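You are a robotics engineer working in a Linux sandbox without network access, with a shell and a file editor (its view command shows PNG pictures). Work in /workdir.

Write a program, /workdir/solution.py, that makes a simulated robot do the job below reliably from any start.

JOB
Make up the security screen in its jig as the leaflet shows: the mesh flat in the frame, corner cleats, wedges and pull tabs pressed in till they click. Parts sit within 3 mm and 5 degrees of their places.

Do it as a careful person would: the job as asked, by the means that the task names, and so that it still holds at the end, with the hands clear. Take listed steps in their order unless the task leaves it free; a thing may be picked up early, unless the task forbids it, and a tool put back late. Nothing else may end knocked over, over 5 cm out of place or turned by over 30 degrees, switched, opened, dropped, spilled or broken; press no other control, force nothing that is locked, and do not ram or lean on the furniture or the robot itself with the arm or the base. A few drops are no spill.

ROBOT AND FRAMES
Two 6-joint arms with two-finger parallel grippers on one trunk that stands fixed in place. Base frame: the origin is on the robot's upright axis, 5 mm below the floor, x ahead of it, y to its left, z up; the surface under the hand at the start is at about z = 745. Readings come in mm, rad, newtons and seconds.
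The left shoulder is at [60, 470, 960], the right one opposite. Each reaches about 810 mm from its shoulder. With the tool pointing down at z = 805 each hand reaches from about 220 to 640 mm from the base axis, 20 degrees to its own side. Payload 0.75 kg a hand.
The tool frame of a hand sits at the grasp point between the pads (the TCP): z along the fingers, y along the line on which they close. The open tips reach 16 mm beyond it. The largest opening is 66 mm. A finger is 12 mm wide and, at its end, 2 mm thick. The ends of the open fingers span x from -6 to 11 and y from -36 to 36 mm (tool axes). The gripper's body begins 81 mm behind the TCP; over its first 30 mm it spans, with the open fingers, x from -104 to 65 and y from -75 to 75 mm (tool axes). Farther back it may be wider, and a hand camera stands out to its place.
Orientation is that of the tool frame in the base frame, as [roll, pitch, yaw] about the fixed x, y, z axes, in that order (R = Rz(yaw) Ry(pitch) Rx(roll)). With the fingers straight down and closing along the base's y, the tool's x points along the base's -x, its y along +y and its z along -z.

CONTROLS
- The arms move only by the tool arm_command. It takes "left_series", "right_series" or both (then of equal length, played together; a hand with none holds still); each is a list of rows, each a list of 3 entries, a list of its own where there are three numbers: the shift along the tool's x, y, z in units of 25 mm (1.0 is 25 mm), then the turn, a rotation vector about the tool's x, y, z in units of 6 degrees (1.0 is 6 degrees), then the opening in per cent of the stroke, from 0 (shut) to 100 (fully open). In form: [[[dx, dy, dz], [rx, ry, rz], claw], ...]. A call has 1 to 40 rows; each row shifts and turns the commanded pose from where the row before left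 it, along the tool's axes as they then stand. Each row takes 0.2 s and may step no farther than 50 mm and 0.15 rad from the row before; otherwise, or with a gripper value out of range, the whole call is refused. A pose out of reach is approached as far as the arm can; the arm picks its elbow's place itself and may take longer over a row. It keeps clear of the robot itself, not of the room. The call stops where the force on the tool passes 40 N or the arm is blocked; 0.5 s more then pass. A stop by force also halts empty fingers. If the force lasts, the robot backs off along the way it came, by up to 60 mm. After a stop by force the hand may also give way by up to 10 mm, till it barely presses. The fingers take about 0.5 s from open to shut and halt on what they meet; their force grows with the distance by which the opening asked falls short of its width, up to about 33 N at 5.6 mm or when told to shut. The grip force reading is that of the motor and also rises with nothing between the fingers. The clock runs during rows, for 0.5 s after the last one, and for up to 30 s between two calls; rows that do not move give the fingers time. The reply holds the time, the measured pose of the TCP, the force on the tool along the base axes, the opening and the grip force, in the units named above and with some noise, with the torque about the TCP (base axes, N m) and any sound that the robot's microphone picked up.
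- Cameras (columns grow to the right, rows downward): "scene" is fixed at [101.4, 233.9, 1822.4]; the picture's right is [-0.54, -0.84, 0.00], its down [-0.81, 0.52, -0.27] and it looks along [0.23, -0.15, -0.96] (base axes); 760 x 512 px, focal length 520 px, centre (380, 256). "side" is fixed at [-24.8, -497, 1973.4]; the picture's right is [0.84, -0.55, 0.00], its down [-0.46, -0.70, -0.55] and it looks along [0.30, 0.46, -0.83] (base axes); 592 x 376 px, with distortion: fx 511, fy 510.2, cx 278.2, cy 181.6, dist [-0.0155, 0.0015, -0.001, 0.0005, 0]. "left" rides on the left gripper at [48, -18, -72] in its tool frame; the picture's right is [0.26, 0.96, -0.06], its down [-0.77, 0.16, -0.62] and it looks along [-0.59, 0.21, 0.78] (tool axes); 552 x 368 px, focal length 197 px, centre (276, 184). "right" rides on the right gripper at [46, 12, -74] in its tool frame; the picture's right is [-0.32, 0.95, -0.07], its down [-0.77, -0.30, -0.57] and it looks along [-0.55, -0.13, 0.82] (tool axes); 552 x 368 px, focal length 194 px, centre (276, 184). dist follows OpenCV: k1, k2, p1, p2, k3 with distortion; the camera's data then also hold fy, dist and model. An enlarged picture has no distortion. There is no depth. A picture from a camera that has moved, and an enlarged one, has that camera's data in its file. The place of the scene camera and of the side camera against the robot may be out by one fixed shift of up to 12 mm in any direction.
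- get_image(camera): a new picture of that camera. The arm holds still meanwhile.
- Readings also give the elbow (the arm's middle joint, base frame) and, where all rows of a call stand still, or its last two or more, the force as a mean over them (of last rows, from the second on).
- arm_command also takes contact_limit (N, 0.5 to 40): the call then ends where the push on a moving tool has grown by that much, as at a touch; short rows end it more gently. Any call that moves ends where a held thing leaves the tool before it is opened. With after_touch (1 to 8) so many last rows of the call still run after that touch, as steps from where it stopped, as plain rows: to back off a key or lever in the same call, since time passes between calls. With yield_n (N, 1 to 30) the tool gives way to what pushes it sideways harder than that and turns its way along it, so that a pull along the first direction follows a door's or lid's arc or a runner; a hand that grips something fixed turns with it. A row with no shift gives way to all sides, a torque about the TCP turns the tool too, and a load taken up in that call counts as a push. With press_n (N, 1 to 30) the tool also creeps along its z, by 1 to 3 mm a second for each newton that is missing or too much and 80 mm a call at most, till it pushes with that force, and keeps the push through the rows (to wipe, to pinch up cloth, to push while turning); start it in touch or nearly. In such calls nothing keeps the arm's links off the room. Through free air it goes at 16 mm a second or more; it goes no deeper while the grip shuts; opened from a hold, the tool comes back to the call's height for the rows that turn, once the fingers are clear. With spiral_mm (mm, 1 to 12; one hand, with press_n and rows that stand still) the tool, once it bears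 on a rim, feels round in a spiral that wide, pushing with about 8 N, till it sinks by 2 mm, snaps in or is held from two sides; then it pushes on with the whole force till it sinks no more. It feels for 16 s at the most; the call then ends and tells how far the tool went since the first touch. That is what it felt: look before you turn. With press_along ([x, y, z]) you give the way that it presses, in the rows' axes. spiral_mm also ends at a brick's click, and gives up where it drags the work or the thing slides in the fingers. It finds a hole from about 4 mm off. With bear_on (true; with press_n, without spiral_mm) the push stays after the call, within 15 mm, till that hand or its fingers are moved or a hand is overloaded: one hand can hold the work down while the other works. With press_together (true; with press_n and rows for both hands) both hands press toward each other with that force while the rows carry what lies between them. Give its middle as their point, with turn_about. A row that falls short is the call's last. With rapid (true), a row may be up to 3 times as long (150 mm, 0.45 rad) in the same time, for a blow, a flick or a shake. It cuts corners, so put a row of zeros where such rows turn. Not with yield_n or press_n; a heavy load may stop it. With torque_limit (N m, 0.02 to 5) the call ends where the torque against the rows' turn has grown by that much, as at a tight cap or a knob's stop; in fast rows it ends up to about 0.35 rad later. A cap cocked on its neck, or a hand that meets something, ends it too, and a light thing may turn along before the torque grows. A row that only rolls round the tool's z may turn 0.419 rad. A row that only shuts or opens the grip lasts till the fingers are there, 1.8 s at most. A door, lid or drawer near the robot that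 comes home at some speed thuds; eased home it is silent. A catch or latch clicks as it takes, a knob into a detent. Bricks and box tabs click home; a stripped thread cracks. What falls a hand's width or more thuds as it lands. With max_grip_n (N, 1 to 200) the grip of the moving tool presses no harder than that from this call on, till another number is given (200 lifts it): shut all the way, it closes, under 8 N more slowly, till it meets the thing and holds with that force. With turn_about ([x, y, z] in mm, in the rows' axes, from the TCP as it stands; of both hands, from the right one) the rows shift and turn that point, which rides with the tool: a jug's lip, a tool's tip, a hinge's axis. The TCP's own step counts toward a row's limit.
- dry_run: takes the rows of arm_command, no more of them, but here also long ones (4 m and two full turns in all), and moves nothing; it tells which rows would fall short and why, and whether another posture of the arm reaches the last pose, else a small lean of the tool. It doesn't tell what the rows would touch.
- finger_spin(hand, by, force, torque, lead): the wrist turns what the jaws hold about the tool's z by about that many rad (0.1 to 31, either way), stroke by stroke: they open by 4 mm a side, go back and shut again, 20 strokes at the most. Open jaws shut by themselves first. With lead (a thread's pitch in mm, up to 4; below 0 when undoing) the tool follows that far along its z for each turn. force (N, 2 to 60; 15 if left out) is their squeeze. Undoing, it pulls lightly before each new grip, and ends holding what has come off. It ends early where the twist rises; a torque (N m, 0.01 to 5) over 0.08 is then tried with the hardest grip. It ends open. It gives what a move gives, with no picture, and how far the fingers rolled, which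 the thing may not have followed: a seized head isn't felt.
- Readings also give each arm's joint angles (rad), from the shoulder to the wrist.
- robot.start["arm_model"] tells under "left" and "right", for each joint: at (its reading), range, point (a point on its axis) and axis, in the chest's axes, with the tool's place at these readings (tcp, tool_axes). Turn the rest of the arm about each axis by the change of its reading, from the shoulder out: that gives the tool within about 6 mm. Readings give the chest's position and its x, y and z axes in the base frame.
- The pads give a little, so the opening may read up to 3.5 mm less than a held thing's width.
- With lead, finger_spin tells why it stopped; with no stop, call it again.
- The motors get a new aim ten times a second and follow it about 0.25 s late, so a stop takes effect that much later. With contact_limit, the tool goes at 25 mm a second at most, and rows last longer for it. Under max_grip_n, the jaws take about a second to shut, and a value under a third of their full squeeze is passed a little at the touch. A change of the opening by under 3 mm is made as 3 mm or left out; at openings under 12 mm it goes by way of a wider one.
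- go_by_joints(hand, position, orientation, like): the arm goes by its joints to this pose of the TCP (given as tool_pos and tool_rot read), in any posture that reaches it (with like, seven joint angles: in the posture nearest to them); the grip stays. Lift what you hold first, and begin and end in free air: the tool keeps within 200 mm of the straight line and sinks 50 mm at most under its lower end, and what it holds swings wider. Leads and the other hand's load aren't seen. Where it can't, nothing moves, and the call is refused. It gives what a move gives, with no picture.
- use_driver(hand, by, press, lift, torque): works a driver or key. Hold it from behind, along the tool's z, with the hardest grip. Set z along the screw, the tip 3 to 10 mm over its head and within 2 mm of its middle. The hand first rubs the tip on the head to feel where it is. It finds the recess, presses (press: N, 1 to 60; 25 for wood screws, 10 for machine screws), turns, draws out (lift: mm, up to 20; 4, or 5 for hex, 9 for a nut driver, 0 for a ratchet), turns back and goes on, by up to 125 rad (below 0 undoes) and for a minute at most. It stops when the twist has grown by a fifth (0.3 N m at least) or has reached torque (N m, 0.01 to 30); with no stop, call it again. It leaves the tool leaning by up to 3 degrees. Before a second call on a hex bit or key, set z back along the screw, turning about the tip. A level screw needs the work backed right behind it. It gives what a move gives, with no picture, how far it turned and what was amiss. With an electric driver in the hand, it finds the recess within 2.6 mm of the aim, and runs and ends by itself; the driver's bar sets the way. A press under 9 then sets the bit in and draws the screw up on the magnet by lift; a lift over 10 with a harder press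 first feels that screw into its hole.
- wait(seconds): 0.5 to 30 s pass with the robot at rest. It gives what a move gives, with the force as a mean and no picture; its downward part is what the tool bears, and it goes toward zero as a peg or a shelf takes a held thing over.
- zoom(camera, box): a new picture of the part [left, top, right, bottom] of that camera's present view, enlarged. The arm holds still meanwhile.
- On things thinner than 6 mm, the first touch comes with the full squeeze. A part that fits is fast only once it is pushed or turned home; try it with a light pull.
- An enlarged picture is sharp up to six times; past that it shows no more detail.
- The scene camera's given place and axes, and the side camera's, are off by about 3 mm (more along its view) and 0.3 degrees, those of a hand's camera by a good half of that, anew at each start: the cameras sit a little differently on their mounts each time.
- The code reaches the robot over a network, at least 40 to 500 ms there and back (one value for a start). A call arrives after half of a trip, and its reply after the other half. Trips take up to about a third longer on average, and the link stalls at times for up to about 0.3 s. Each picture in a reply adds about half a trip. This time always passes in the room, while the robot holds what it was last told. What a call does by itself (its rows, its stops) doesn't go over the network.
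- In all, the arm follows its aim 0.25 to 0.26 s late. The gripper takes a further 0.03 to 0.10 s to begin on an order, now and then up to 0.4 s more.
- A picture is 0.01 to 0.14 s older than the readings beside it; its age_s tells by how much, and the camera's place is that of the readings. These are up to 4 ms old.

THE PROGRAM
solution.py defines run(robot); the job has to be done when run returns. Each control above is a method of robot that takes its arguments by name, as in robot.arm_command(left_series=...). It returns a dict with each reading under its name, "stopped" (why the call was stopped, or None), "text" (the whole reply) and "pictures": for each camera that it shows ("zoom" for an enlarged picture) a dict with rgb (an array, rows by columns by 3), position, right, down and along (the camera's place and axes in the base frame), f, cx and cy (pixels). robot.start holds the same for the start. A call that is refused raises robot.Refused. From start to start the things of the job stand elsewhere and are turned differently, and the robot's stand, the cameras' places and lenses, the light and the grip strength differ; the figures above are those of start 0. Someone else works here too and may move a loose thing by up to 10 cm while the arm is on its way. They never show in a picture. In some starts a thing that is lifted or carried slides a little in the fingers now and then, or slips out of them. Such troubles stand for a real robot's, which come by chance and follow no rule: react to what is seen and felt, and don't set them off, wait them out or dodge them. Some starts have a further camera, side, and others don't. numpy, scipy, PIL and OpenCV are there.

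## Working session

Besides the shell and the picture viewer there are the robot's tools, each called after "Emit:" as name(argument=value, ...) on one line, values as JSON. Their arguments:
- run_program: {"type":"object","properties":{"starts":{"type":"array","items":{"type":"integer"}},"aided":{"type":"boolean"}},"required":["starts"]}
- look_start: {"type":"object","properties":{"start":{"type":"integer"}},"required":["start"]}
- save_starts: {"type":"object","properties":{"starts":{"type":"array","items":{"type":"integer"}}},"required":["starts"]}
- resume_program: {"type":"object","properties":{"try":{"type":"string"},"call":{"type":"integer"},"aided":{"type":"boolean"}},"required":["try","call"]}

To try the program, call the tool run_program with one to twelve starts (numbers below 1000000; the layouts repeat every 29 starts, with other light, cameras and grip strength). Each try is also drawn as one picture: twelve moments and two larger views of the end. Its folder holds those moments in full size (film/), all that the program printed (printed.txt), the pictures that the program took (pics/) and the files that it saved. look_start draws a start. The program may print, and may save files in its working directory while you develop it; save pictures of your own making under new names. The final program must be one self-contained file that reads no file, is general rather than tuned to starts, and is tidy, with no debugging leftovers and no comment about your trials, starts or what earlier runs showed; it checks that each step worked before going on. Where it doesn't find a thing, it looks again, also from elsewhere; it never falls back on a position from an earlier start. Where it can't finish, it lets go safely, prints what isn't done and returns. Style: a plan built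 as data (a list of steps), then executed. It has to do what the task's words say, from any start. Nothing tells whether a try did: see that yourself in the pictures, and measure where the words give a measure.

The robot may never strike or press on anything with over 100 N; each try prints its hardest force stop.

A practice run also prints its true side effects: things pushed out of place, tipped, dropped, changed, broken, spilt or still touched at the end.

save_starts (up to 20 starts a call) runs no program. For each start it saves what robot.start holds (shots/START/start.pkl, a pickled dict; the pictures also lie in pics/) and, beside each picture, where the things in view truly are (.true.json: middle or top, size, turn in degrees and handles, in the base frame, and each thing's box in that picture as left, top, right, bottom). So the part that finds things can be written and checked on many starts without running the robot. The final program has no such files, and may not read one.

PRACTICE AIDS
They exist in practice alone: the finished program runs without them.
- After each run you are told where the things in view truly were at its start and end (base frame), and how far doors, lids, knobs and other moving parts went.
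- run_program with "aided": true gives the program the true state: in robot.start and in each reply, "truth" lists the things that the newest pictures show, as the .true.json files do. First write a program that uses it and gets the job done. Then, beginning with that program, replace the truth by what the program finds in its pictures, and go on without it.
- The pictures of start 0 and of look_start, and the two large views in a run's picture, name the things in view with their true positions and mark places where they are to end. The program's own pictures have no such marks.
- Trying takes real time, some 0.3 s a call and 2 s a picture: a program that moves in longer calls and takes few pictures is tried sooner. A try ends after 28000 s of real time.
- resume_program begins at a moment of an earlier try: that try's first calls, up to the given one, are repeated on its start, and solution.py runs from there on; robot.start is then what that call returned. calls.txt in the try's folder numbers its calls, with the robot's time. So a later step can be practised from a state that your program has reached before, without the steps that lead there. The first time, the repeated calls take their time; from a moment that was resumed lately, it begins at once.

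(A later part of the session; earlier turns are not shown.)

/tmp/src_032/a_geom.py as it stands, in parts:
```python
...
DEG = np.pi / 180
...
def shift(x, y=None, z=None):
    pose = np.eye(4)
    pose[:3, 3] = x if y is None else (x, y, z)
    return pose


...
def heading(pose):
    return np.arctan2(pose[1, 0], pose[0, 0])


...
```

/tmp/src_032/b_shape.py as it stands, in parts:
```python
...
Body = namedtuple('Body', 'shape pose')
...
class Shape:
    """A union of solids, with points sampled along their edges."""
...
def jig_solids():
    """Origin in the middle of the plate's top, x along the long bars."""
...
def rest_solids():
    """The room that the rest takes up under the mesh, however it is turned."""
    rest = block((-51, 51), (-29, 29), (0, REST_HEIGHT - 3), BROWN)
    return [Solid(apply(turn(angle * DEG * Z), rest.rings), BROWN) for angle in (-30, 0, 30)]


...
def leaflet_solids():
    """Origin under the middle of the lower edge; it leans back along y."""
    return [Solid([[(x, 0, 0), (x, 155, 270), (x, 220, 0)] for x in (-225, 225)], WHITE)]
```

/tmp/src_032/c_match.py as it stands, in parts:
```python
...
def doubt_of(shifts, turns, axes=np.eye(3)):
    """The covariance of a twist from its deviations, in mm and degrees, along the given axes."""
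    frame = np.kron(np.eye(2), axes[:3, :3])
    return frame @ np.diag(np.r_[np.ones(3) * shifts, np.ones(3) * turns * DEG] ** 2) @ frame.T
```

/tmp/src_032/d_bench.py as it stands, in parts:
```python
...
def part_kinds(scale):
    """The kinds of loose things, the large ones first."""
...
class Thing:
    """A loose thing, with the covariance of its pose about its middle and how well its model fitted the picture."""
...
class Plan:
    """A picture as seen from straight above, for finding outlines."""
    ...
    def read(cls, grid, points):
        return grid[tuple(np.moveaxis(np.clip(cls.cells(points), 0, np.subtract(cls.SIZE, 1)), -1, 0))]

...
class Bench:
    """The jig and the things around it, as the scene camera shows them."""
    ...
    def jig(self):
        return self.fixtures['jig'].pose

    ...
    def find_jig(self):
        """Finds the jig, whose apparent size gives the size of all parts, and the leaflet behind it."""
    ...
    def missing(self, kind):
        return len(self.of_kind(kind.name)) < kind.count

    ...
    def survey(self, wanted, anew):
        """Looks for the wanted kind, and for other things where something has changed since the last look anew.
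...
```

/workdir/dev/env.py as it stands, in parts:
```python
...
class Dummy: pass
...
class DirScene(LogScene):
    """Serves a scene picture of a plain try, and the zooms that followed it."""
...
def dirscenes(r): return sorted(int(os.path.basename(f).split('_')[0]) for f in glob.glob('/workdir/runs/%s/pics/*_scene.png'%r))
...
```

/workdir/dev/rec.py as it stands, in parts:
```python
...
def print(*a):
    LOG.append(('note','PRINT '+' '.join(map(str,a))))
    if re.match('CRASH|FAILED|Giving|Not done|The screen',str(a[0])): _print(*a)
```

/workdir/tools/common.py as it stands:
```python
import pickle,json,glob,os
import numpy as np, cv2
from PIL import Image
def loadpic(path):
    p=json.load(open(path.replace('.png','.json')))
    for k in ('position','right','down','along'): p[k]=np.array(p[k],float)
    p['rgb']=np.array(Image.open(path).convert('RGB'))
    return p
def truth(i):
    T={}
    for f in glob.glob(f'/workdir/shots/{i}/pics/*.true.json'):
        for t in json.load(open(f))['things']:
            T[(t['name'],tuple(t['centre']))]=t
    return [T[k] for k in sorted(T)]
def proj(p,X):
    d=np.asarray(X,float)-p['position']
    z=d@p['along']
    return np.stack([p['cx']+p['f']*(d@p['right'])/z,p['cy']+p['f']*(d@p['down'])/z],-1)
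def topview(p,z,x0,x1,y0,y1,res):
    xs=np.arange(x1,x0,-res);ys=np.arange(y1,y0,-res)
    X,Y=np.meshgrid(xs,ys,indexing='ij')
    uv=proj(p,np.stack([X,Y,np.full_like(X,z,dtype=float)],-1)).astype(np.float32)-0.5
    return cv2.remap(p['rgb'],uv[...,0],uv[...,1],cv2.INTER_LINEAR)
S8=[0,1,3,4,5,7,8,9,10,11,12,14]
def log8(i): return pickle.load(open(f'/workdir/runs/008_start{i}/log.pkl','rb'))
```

```bash
cd /workdir && cat > dev/mkbench.py <<'E'
exec(open('/workdir/dev/env.py').read())
os.makedirs('/workdir/dev/b2',exist_ok=True)
for r in sys.argv[1:]:
    n=dirscenes(r); b=Bench(DirScene(r,n[1])); b.find_jig(); b.robot=DirScene(r,n[2]); b.survey('long bar',True); k=int(r.split('start')[1])%29
    pickle.dump((b.scale,{k:v.pose for k,v in b.fixtures.items()},[(t.kind.name,t.pose,t.merit,t.unclear) for t in b.things],b.footprints,np.packbits(b.beyond_table),b.latest.contrast.astype('f2')),open('/workdir/dev/b2/%d.pkl'%k,'wb'))
    print(k,'%.2f'%b.scale,b.jig[:2,3].round(),'%.0f'%(heading(b.jig)/DEG),len(b.things),[n for n in b.kinds if b.missing(b.kinds[n])],flush=True)
E
cat >> dev/env.py <<'E'
def bench2(i):
    s,F,T,fp,bt,con=pickle.load(open('/workdir/dev/b2/%d.pkl'%i,'rb')); b=Bench(None); b.scale=s; b.kinds=part_kinds(s); b.footprints=fp; b.beyond_table=np.unpackbits(bt).reshape(Plan.SIZE)>0
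    b.fixtures.update({k:Body({'jig':Shape(jig_solids(),s),'leaflet':Shape(leaflet_solids()),'rest':Shape(rest_solids())}[k],v) for k,v in F.items() if k in('jig','leaflet','rest')})
    b.things=[Thing(b.kinds[n],p,doubt_of(1,1),m) for n,p,m,u in T]; b.latest=Dummy(); b.latest.contrast=con.astype('f4'); return b
def seat_for(b,step): return b.jig@shift((b.scale-1)*step.place[:3,3])@step.place
E
grep -c 'class DirScene' dev/env.py; (python3 dev/mkbench.py 032_start1{5,6,7,8,9} 032_start2{0,1,2,3,4,5,6} 026_start120 026_start123 > /tmp/o1 & python3 dev/mkbench.py 028_start14{5,6,7,8} 028_start15{0,1,3,4,5,7,8,9} 026_start127 > /tmp/o2; wait); cat /tmp/o1 /tmp/o2 | sort -n
```

```text
1
Still running in the background as job /tmp/bash_jobs.1000/35ab4ab63a53 (pid 15561).
```

```bash
cd /workdir; cat /tmp/bash_jobs.1000/35ab4ab63a53/rc; cat /tmp/o1 /tmp/o2 | sort -n; ps aux | grep mkbench | head -3 | cut -c1-120
```

```text
0
0 1.00 [456.  98.] -85 15 ['short bar']
1 0.94 [527.  16.] -85 14 ['tab']
2 1.01 [475.  74.] -83 16 []
3 0.96 [435.  57.] -93 15 ['short wedge']
4 0.97 [495.  18.] -91 16 []
5 0.98 [ 510. -139.] -96 16 []
6 1.08 [500.  73.] -85 16 []
7 1.07 [547. -41.] -93 15 ['short wedge']
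8 1.04 [541.  38.] -84 16 []
9 1.08 [494. 100.] -85 15 ['tab']
10 0.98 [ 515. -114.] -89 15 ['short bar']
11 1.02 [505.  19.] -89 16 []
12 1.03 [494.   1.] -85 16 []
13 1.03 [489.   7.] -86 15 ['short wedge']
14 1.04 [441. -91.] -97 16 []
15 0.93 [452.  51.] -88 16 []
16 0.96 [472.  37.] -84 16 []
17 1.05 [505.  -5.] -92 16 []
18 0.96 [536.  -4.] -88 16 []
19 0.94 [570. -39.] -89 15 ['long wedge']
20 1.02 [ 440. -169.] -86 16 []
21 1.05 [479. -56.] -84 16 []
22 0.98 [472. -30.] -85 16 []
23 0.92 [481. -50.] -83 16 []
24 0.96 [457.   8.] -88 16 []
25 0.98 [484.  24.] -88 16 []
26 1.06 [491. -19.] -93 14 ['short bar', 'tab']
agent    15710  0.0  0.0   4320  2644 ?        S    12:56   0:00 grep mkbench
```

```bash
cd /workdir && cat src/g_plan.py
```

```text
# ---------------------------------------------------------------- choosing grips, ways and resting places

# pose: of the tool in the part's frame; opening: before the fingers shut; depth: of the fingertips below the top;
# dig: how much lower the hand is sent, so that a fingertip bears on what the part lies on; square: the pose unrolled;
# steeper: how much steeper than usual the hand stays as it takes and lays the mesh, to keep clear of things behind it.
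Grip = namedtuple('Grip', 'pose width opening depth cost dig square steeper', defaults=(0.0, None, (0.0, 0.0)))
Hold = namedtuple('Hold', 'cost arm grip pose')
Move = namedtuple('Move', 'cost arm thing grip goal manner')
COST = operator.attrgetter('cost')
LEANS = (0, 10, -10, 20, -20, 28, -28, 35, -35, 41, -41, 46, -46, 50, -50)
RELAY_COST = 2.0
BITE, STEEP, SLOPE, STEEPER = 14.0, 40 * DEG, 17 * DEG, np.array([0, 7, 14, 21]) * DEG
GAPES = (28.0, 23.0, 18.0, 13.0)
# Ways through the air, the plainest first: the height at the ends, and how far the arm is raised and folded midway.
ARCHES = ((55, 0, 0), (85, 0, 0), (55, 0.15, 0), (130, 0, 0), (55, 0, 0.25), (85, 0, 0.25), (130, 0, 0.25),
          (85, 0.22, 0), (55, 0, 0.5), (85, 0, 0.5), (130, 0, 0.5), (85, 0.22, 0.25), (130, 0.3, 0))
WEDGE_SPOTS = {'long wedge': (0, 25, 55, 70, 90, 103.5), 'short wedge': (0, 12, 25, 45, 57)}  # The last is the end.
# To right a wedge: its roll as it lies and as it is let go, the tool's roll, and the grip's place, width, room and dig.
WEDGE_ROLLS = ((49, 0, 35, (-1.6, 3.0), 16, 11, 3.4), (90, 58, 0, (-3.5, 11.3), 8, 7, 1.0), (180, 130, 0, (0, 8.3), 6, 7, 1.0))


def pinches(spots, width, depth, rolls=(0,), yaw=0.0, leans=LEANS, room=11.0, spare=0.0, dig=0.0):
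    """Grips across a part; a spot is the point between the fingertips, at their least height, with its cost."""
    grips = []
    for (*spot, cost), lean, flip in itertools.product(spots, leans, (0, np.pi)):
        poses = [shift(spot + (max(width / 2 * np.sin(abs(roll) * DEG), spare) + 5 * np.sin(abs(lean) * DEG)) * Z)
                 @ turn(yaw * Z) @ turn(roll * DEG * X) @ turn(lean * DEG * Y) @ turn(flip * Z) @ DOWN @ shift(-TIP)
                 for roll in rolls]
        camera_low = max(0, -poses[0][2, 0])
        cost += (lean / 45) ** 2 + 2 * camera_low ** 2
        grips += [Grip(pose, width, width + room, depth, cost + abs(roll) / 6, dig, poses[0])
                  for pose, roll in zip(poses, rolls)]
    return grips


def spots_along(offsets, y, z, lever):
    return [(way * x, y, z, (x / lever) ** 2) for x in offsets for way in SIDES[:1 + bool(x)]]


def near_an_end(grips, half):
    """Makes those grips on a wedge dearer in which the hand's camera does not see an end from close by."""
    ends = [max(apply(inv(grip.pose), [(half, 0, 15), (-half, 0, 15)]).tolist()) - HAND_CAMERA for grip in grips]
    return [grip._replace(cost=grip.cost + 1.5 * (np.arctan2(x, z) > 2 * DEG)) for grip, (x, _, z) in zip(grips, ends)]


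@functools.lru_cache(maxsize=None)
def upright_grips(name, scale):
    """The grips on a part that stands as it does in the screen."""
    if 'bar' in name:
        offsets = scale * np.array((0, 20, 38, 52, 64, 75) if 'long' in name else (0, 14, 30, 46))
        return pinches(spots_along(offsets, BAR_WIDTH / 2 * scale, 2.0, 42), BAR_WIDTH * scale, 12 * scale,
                       (0, 6, -6, 11, -11, 15, -15))
    rolls = (0, 7, -7, 14, -14)
    if 'wedge' in name:
        *offsets, half = scale * np.array(WEDGE_SPOTS[name])
        grips = pinches(spots_along(offsets, 0, 6.8 * scale, 70), 16 * scale, 8 * scale, rolls, spare=2.0)
        return near_an_end([grip._replace(cost=grip.cost + 45 * grip.pose[2, 1] ** 2) for grip in grips], half)
    if name == 'cleat':
        spots = [(x * scale, 7.75 * scale, 7.6 * scale, ((x - 22) / 25) ** 2) for x in (25, 33, 41)]
        return [grip for legs, yaw in ((spots, 0), ([(y, x, z, cost) for x, y, z, cost in spots], np.pi / 2))
                for grip in pinches(legs, 15 * scale, 8 * scale, rolls, yaw, spare=2.0)]
    return [grip for width, yaw, cost in ((7, 0, 0), (26, np.pi / 2, 0.3))
            for grip in pinches([(0, 0, 16 * scale, cost)], width * scale, 13 * scale, rolls, yaw)]


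def toppled_grips(kind, pose, scale):
    """For a tab or wedge on its side: the face it lies on, grips to carry it, grips to roll it on, and how far to."""
    roll = np.arctan2(pose[2, 1], pose[2, 2]) / DEG
    if kind.name == 'tab':
        faces = (90, 0)
        sets = [pinches([(0, -aside * scale, 1.5, 0)], 26 * scale, 13 * scale, yaw=np.pi / 2, leans=leans, room=14)
                for aside, leans in ((9.0, (0, -15, -30)), (6.5, (-33, -38, -42, -46)))]
    else:
        *faces, tilt, place, width, room, dig = min(WEDGE_ROLLS, key=lambda row: abs(row[0] - roll))
        *offsets, half = scale * np.array(WEDGE_SPOTS[kind.name])
        spots = spots_along(offsets, *np.multiply(place, scale), 70 if width > 8 else 35)
        sets = [pinches(spots, width * scale, 18 - place[1], [angle], room=room, dig=dig) for angle in (0, tilt)]
        sets = [near_an_end(grips, half) if tilt else grips for grips in sets]
    before, after = rolled(*faces)
    frame = inv(lying(kind.shape, before, 0, 0, 0, 0))
    sets = [[grip._replace(pose=frame @ grip.pose, square=frame @ grip.pose) for grip in grips] for grips in sets]
    return before, *sets, after


def wide_grips(kind, pose):
    """For a part that lies awry: how to lay it down, and roomy grips from above at several depths."""
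    roll = np.arctan2(pose[2, 1], pose[2, 2]) / DEG
    before, face = rolled(roll, roll - np.clip(roll, -33, 33) * (kind.tint != DIM))
    frame = lying(kind.shape, before, 0, 0, 0, 0)
    x, y, z = apply(frame, kind.shape.corners).max(0)
    offsets, width, yaw = ([0], 2 * x, np.pi / 2) if kind.name == 'tab' else (x * np.array((0, 0.25, 0.5, 0.75)), 2 * y, 0)
    spots = [(*spot, cost + spot[2] / 4) for height in (1, 4.5, 8) for *spot, cost in spots_along(offsets, 0, height, 50)]
    return face, [grip._replace(pose=inv(frame) @ grip.pose, cost=grip.cost + 30 / room, dig=-1.5)
                  for room in (24, 13) for grip in pinches(spots, width, z, (0, 12, -12), yaw, room=room)]


def top_spots(kind):
    """Where the fingertips may press on a part, with the costs."""
    x, y, z = kind.shape.high
    if kind.name == 'cleat':
        return [(x * a, y * b, z, 0) for a, b in ((0.18, 0.18), (0.6, 0.16), (0.16, 0.6))]
    if kind.name == 'mesh':
        return [(a, b, z, (a * a + b * b) / 50 ** 2) for a in (0, 25, -25, 50, -50) for b in (0, 20, -20)]
    offsets = [0] if kind.name == 'tab' else x * np.array((0, 0.35, 0.7))
    rims = [(a, y * share, z, cost + 3) for a, _, _, cost in spots_along(offsets, 0, z, 70) for share in (0.1, 0.85)]
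    return spots_along(offsets, kind.shape.middle[1], z, 70) + rims * ('bar' in kind.name)


def touches(spots, opening=0.0):
    """Ways to set the lowest corners of the fingertips down on the spots."""
    grips = [grip for yaw in range(0, 180, 20) for grip in pinches(spots, 0.0, 0.0, yaw=yaw * DEG, room=opening)]
    return [grip._replace(pose=shift(5 * np.sign(grip.pose[2, 0].round(3)) * grip.pose[:3, 0] * (1, 1, 0)) @ grip.pose,
                          dig=2.5) for grip in grips]


def sheet_grips(shape):
    """Grips on the faces of the mesh, where it juts out farthest from its rest."""
    (x, y, z), grips = shape.high, []
    shares = (0, 0.4, -0.4, 0.8, -0.8)
    spots = [(x, y * share, 180) for share in shares] + [(x * share, y, 270) for share in shares]
    for (*spot, inward), swing, flip, way in itertools.product(spots, (0, 18, -18, 35, -35, 50, -50), SIDES, (0, np.pi)):
        pose = (turn(way * Z) @ shift(*spot, z / 2) @ turn((inward + swing) * DEG * Z) @ turn(np.pi / 2 * Y)
                @ turn(flip * np.pi / 2 * Z) @ shift(BITE * Z - TIP))
        if (np.abs(apply(pose, TIP)[:2]) < (x - 7, y - 7)).all():
            grips.append(Grip(pose, z, GAPES[0] + 16, 0.0, (inv(pose)[0, 3] / 60) ** 2 + (swing / 70) ** 2))
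    return grips


def sheet_path(body, grip, in_frame):
    """Tool poses from outside a lying sheet's edge to where the lower finger has tilted the sheet into the grip.

    The gripper is too broad to lie level this near the table, so it starts steeply and flattens as the edge rises.
    """
    flat = body.pose @ grip.pose
    edge, way = apply(flat, TIP - BITE * Z), unit(flat[:3, 2] * (1, 1, 0))
    beyond, axis = (corners_of(body) - edge) @ way, np.cross(Z, way)
    steeper = grip.steeper[in_frame]
    lever, lift, slope, slant = ((beyond.max(), 13.0, SLOPE + steeper, 0.0) if in_frame
                                 else (beyond.mean() + 45, 0.0, SLOPE, steeper))
    path = [shift((1 - share) * lift * Z) @ turn(share * slope * axis, edge + lever * way)
            @ turn(((1 - share) * (STEEP + steeper / 2) + share * slant) * axis, edge)
            @ shift((gape - grip.width) / 2 * Z) @ flat for share, gape in zip(np.linspace(0, 1, len(GAPES)), GAPES)]
    return [shift(-28 * way) @ path[0], *path]


def strain(arm, poses):
    """How awkward these tool poses are for the arm; infinite out of its reach, or with the gripper on the table."""
    joints = arm.calibration.joints(poses)
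    room = np.ones((*joints.shape[:-1], 7))
    room[..., :6] = np.minimum(joints - JOINT_LOW, JOINT_HIGH - joints) / (0.4, 0.17, 0.45, 1.4, 0.25, 0.6)
    room[..., 6] = (poses[..., 2, :3] @ GRIPPER.corners.T).min(-1) + poses[..., 2, 3] > TABLE_HEIGHT + 6
    near = (room > 0.1).all(-1) & (poses[..., 0, 3] < 420)
    if near.any():
        room[near, 6] = (plinth_room(arm.side, joints[near]) - 3) / 20
    room = np.clip(room, 0.1, 1)
    return np.where((room > 0.1).all(-1), ((1 - room) ** 2 * (0.8 + 0.4 / room)).sum(-1), np.inf)


def hand_fits(pose, opening, obstacles):
    """Whether the gripper keeps clear of the obstacles, and the fingers can shut without meeting one."""
    return (gap(Body(GRIPPER, pose), obstacles, 8.0) > 6.0
            and gap(Body(jaws_shape(round(opening)), pose), obstacles, 8.0) > -1.0)


def alike(kind, pose):
    """The poses that look the same as this one."""
    return [pose, pose @ HALF_TURN][:1 + kind.symmetric]


def cheapest(options):
    return min(filter(None, options), key=COST, default=None)


def wary(grips, shunned):
    """Makes those grips dearer that are like the ones that have given trouble."""
    return [grip._replace(cost=grip.cost + sum(stride(grip.pose, bad) < 90 for bad in shunned)) for grip in grips]


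def holds(arms, poses, grips, obstacles, room=1.0):
    """Yields the ways to hold a thing that has one of the poses, best first, with this much more opening."""
    found, table = [], np.array([grip.pose for grip in grips])
    for arm, pose in itertools.product(arms, poses) if grips else ():
        found += [Hold(cost + grip.cost, arm, grip, pose) for cost, grip in zip(strain(arm, pose @ table), grips)]
    for hold in sorted(found, key=COST)[:400]:
        if hold.cost < np.inf and hand_fits(hold.pose @ hold.grip.pose, hold.grip.opening + room, obstacles):
            yield hold


def direct(bench, arm, thing, grips, seat):
    """The best move with which the arm takes the thing straight to its seat.

    A part turns flat to the pads anyway, so it is taken square if that can be done, and only tilted at its seat.
    """
    obstacles = bench.bodies(thing)
    takes = np.array([(grip.square, grip.pose) for grip in grips])
    costs = strain(arm, thing.pose @ takes.reshape(-1, 4, 4)).reshape(-1, 2) / 2 + (0, 0.7)
    grips = [grip._replace(cost=grip.cost + pair.min(), square=poses[pair.argmin()])
             for grip, poses, pair in zip(grips, takes, costs) if pair.min() < np.inf]
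    return next((Move(cost, arm, thing, grip._replace(pose=grip.square), goal, 'seat')
                 for cost, _, grip, goal in holds([arm], alike(thing.kind, seat), grips, obstacles, -4.0)
                 if hand_fits(thing.pose @ grip.square, grip.opening + 1, obstacles)), None)


def relay(bench, arms, thing, grips, face, later, manner='relay'):
    """The best move that lays the thing down on the face, such that one of the later holds can take it there."""
    obstacles = bench.bodies(thing)
    first = list(itertools.islice(holds(arms, [thing.pose], grips, obstacles), 240))
    first = first[:20] + first[20::5]
    places, crowding = bench.free_places(thing, face) if first and later else ([], [])
    if not len(places):
        return None
    costs = [np.array([hold.cost + strain(hold.arm, places @ hold.grip.pose) / 2 for hold in group])
             for group in (first, later)]
    if manner == 'tumble':
        costs[0] += [strain(hold.arm, places @ shift((0, 42, 20) @ face[:3, :3]) @ hold.grip.pose) / 2 for hold in first]
    bounds, best = crowding + costs[0].min(0) + costs[1].min(0), None

    def fitting(group, column, place):
        order = [k for k in np.argsort(column)[:8] if column[k] < np.inf]
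        return next(((column[k], group[k]) for k in order
                     if hand_fits(place @ group[k].grip.pose, group[k].grip.opening + 3, obstacles)), (np.inf, None))

    for k in np.argsort(bounds)[:600]:
        if bounds[k] + RELAY_COST + 0.2 > (best.cost if best else 1e9):
            break
        (cost, hold), (more, _) = (fitting(group, table[:, k], places[k]) for group, table in zip((first, later), costs))
        cost += more + crowding[k] + RELAY_COST
        if cost < (best.cost if best else np.inf):
            best = Move(cost, hold.arm, thing, hold.grip, places[k], manner)
    return best


def put_aside(bench, move):
    """A move that ends this one by laying its thing down wherever that is easy."""
    _, arm, thing, grip, *_ = move
    face = min(thing.kind.faces, key=lambda face: np.linalg.norm((face - arm.pose @ arm.load_in_tool)[2, :3]))
    places, crowding = bench.free_places(thing, face)
    costs = crowding + strain(arm, places @ inv(arm.load_in_tool)) if len(places) else []
    for k in np.argsort(costs)[:300]:
        if costs[k] < np.inf and hand_fits(places[k] @ inv(arm.load_in_tool), grip.opening, bench.bodies(thing)):
            return move._replace(goal=places[k])
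    raise Trouble(f'there is no room for the {thing.kind.name}')


def haul(bench, arms, thing, grips):
    """The best move that drags the thing by its top to where it is easier to take."""
    obstacles, shape, spots, frame = bench.bodies(thing), thing.kind.shape, top_spots(thing.kind), np.eye(4)
    if thing.pose[2, 2] < 0.95:
        spots, frame = [(*thing.middle[:2], corners_of(thing.body)[:, 2].max() - 1.5, 0)], inv(thing.pose)
    tops = [grip._replace(pose=frame @ grip.pose) for grip in touches(spots)]
    hold = next(holds(arms, [thing.pose], tops, obstacles), None)
    fixed = bench.bodies(*(other for other in bench.things if not other.seated and other.kind.name not in ('board', 'mesh')))
    moves = []
    for angle in range(0, 360, 30) if hold else ():
        way, cost = turn(angle * DEG * Z)[:3, 0], hold.cost + 2 * RELAY_COST
        for length in range(15, 100, 15):
            goal = shift(length * way) @ thing.pose
            if gap(Body(shape, shift(3 * Z) @ goal), fixed) < 2 or strain(hold.arm, goal @ hold.grip.pose) == np.inf:
                break
            cost += 0.1 + 4 * (gap(Body(shape, shift(3 * Z) @ goal), obstacles) < 2)
            if length % 30 == 0:
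                later = next(holds([hold.arm], [goal], grips[::3], obstacles, 5.0), None)
                far = 15 + np.linalg.norm((goal[:3, 3] - SHOULDERS[hold.arm.side])[:2]) / 30
                moves.append(Move(cost + (later.cost if later else far), hold.arm, thing, hold.grip, goal, 'haul'))
    return cheapest(moves)


def clearing(bench, arms, shape, seat):
    """A move that draws the mesh back on its rest, if it juts out over the way into this seat."""
    for mesh in bench.loose('mesh'):
        if min(gap(Body(shape, shift(height * Z) @ seat), [mesh.body]) for height in (0, 8)) < 7:
            hold = next(holds(arms, [mesh.pose], touches(top_spots(mesh.kind)[:1], 45), bench.bodies(mesh)), None)
            away = shift(16 * unit((mesh.pose - seat)[:3, 3] * (1, 1, 0)))
            return hold and Move(hold.cost, hold.arm, mesh, hold.grip, away @ mesh.pose, 'haul')
    return None


def part_move(bench, arms, things, seat, shunned):
    """The best move that takes one of the things to the seat, or nearer to that; None if there is none."""
    def options(thing):
        """Yields the thing's moves, the more roundabout ones later."""
        if thing.pose[2, 2] > 0.85 or kind.tint != DIM:
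            yield cheapest(direct(bench, arm, thing, grips, seat) for arm in arms)
            yield relay(bench, arms, thing, grips, np.eye(4), seating)
            yield haul(bench, arms, thing, grips) if thing.pose[2, 2] > 0.95 else rescue(thing)
            return
        thing.pose = max(alike(kind, thing.pose), key=lambda pose: pose[2, 1])
        face, carrying, rolling, next_face = toppled_grips(kind, thing.pose, bench.scale)
        last_roll = rolling and next_face[2, 2] > 0.9
        at_once = last_roll and kind.name != 'tab'
        yield cheapest(direct(bench, arm, thing, wary(rolling, shunned), seat) for arm in arms if at_once)
        yield relay(bench, arms, thing, wary(rolling, shunned), next_face,
                    *((seating, 'relay') if last_roll else (rolling_on(next_face), 'tumble')))
        worthwhile = not moves or kind.name == 'tab' and not thing.handled
        yield worthwhile and relay(bench, arms, thing, wary(carrying, shunned), face, rolling_on(face))

    def rolling_on(pose):
        """The holds that roll a thing on after it has been let go in this pose and has sunk onto a face."""
        face, _, rolling, _ = toppled_grips(kind, pose, bench.scale)
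        return [Hold(grip.cost + RELAY_COST, arm, grip._replace(pose=inv(pose) @ face @ grip.pose), None)
                for arm in arms for grip in rolling]

    def rescue(thing):
        face, wide = wide_grips(kind, thing.pose)
        again = [Hold(grip.cost, arm, grip, None) for arm in arms for grip in sorted(wide, key=COST)[:2]]
        return relay(bench, arms, thing, wary(wide, shunned), face, again, 'rescue')

    kind, moves = things[0].kind, []
    urgent = (cheapest(rescue(thing) for thing in things if thing.unclear)
              or len(shunned) < 3 and clearing(bench, arms, kind.shape, seat))
    if urgent:
        return urgent
    grips = wary(upright_grips(kind.name, bench.scale), shunned)
    seating = list(itertools.islice(holds(arms, alike(kind, seat), grips, bench.bodies(*things), -4.0), 120))
    seating = seating[:20] + seating[20::5]
    for detours, found in enumerate(zip(*map(options, things)), 1):
        moves += filter(None, found)
        if moves and seating and cheapest(moves).cost < seating[0].cost + detours * (RELAY_COST + 0.8):
            break
    return (cheapest(moves) or cheapest(map(rescue, things))
            or cheapest(haul(bench, arms, thing, wide_grips(kind, thing.pose)[1]) for thing in things))


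def sheet_move(bench, arms, things, seat, shunned):
    """The best move that takes the mesh to its seat; None if there is none."""
    def approach(arm, grip, body, in_frame):
        """The cost, extra steepness and last pose of the best path to where the sheet lies."""
        paths = np.array([sheet_path(body, grip._replace(steeper=(extra, extra)), in_frame) for extra in STEEPER])
        costs = strain(arm, paths.reshape(-1, 4, 4)).reshape(len(paths), -1).max(1) + STEEPER / (18 * DEG)
        opening = GAPES[0] if in_frame else grip.opening
        return next(((costs[k], STEEPER[k], paths[k, -1]) for k in np.argsort(costs) if costs[k] < np.inf
                     and all(hand_fits(pose, opening, bench.bodies(thing)) for pose in paths[k])), None)

    (thing,), best = things, None
    for grip, arm in itertools.product(sorted(wary(sheet_grips(thing.kind.shape), shunned), key=COST), arms):
        taking = (not best or grip.cost < best.cost) and approach(arm, grip, thing.body, False)
        for goal in alike(thing.kind, seat) if taking else ():
            laying = approach(arm, grip, Body(thing.kind.shape, goal), True)
            if laying:
                costs, steeper, ends = map(np.array, zip(taking, laying))
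                sway = np.linalg.norm((arm.calibration.tool(arm.joints_for(ends).mean(0)) - ends.mean(0))[2, :3])
                cost = grip.cost + costs.sum() + 12 * sway ** 2
                best = cheapest([best, Move(cost, arm, thing, grip._replace(steeper=tuple(steeper)), goal, 'spread')])
    return best


def attitude(move):
    """The goal of the load, tilted as little as the arm's reach asks for, given how it now sits in the fingers."""
    _, arm, thing, grip, goal, _ = move
    tip, corners = apply(goal @ inv(arm.load_in_tool), TIP), apply(goal, thing.kind.shape.corners)
    tip[2] = corners[:, 2].min()
    angles, axes = np.linspace(-2.5, 2.5, 15) ** 3 * DEG, turn(heading(goal) * Z)[:3, :2]
    tilts = np.array([turn(axes @ pair, tip) for pair in itertools.product(angles, angles)])
    tilts = tilts[strain(arm, tilts @ goal @ inv(arm.load_in_tool)) < min(strain(arm, goal @ grip.pose), 2.5) + 2]
    if not len(tilts):
        raise Trouble(f'the arm cannot get the {thing.kind.name} there as it is held')
    tilt = min(tilts, key=lambda tilt: np.ptp((apply(tilt, corners) - corners)[:, 2]))
    return shift((corners - apply(tilt, corners))[:, 2].max() * Z) @ tilt @ goal


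def viewpoint(arm, point, height):
    """A tool pose this high above the point from which the hand's camera sees it."""
    x, y = (point - SHOULDERS[arm.side])[:2]
    out = np.clip(np.hypot(x, y) + 20, 250, 600)
    return (shift(*SHOULDERS[arm.side][:2], point[2] + height) @ turn(np.arctan2(y, x) * Z) @ shift(out * X)
            @ turn(-max(out - 520, 0) / 400 * Y) @ DOWN)


def route(arm, goal, obstacles):
    """The lowest way through the air to above the goal, as legs for the arm."""
    carried = [Body(GRIPPER, np.eye(4)), Body(finger_shape(round(max(arm.width, arm.opening))), np.eye(4))]
    carried += [Body(arm.load.kind.shape, arm.load_in_tool)] if arm.load else []

    def lowest(pose):
        return min(apply(pose, corners_of(body))[:, 2].min() for body in carried) - TABLE_HEIGHT

    def room(pose):
        return min(lowest(pose) - 15, *(gap(Body(shape, pose @ place), obstacles) for shape, place in carried))

    trials = []
    for rank, (height, hump, fold) in enumerate(ARCHES):
        up, over = (arm.joints_for(shift(max(height - lowest(pose), 0) * Z) @ pose) for pose in (arm.pose, goal))
        middle = np.clip((up + over) / 2 + (0, -0.6 * fold - hump, fold, 0, -0.4 * fold, 0), JOINT_LOW, JOINT_HIGH)
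        samples = np.vstack([np.linspace(up, middle, 8), np.linspace(middle, over, 8)[1:]])
        least = min(plinth_room(arm.side, samples).min() + 10, *(room(arm.calibration.tool(joints)) for joints in samples))
        trials.append((min(least, 15) - 0.4 * rank, up, middle, over))
        if least > 15:
            break
    _, up, middle, over = max(trials, key=lambda trial: trial[0])
    return [(up, Arm.BRISK), (middle, Arm.FAST), (over, Arm.FAST)]
```

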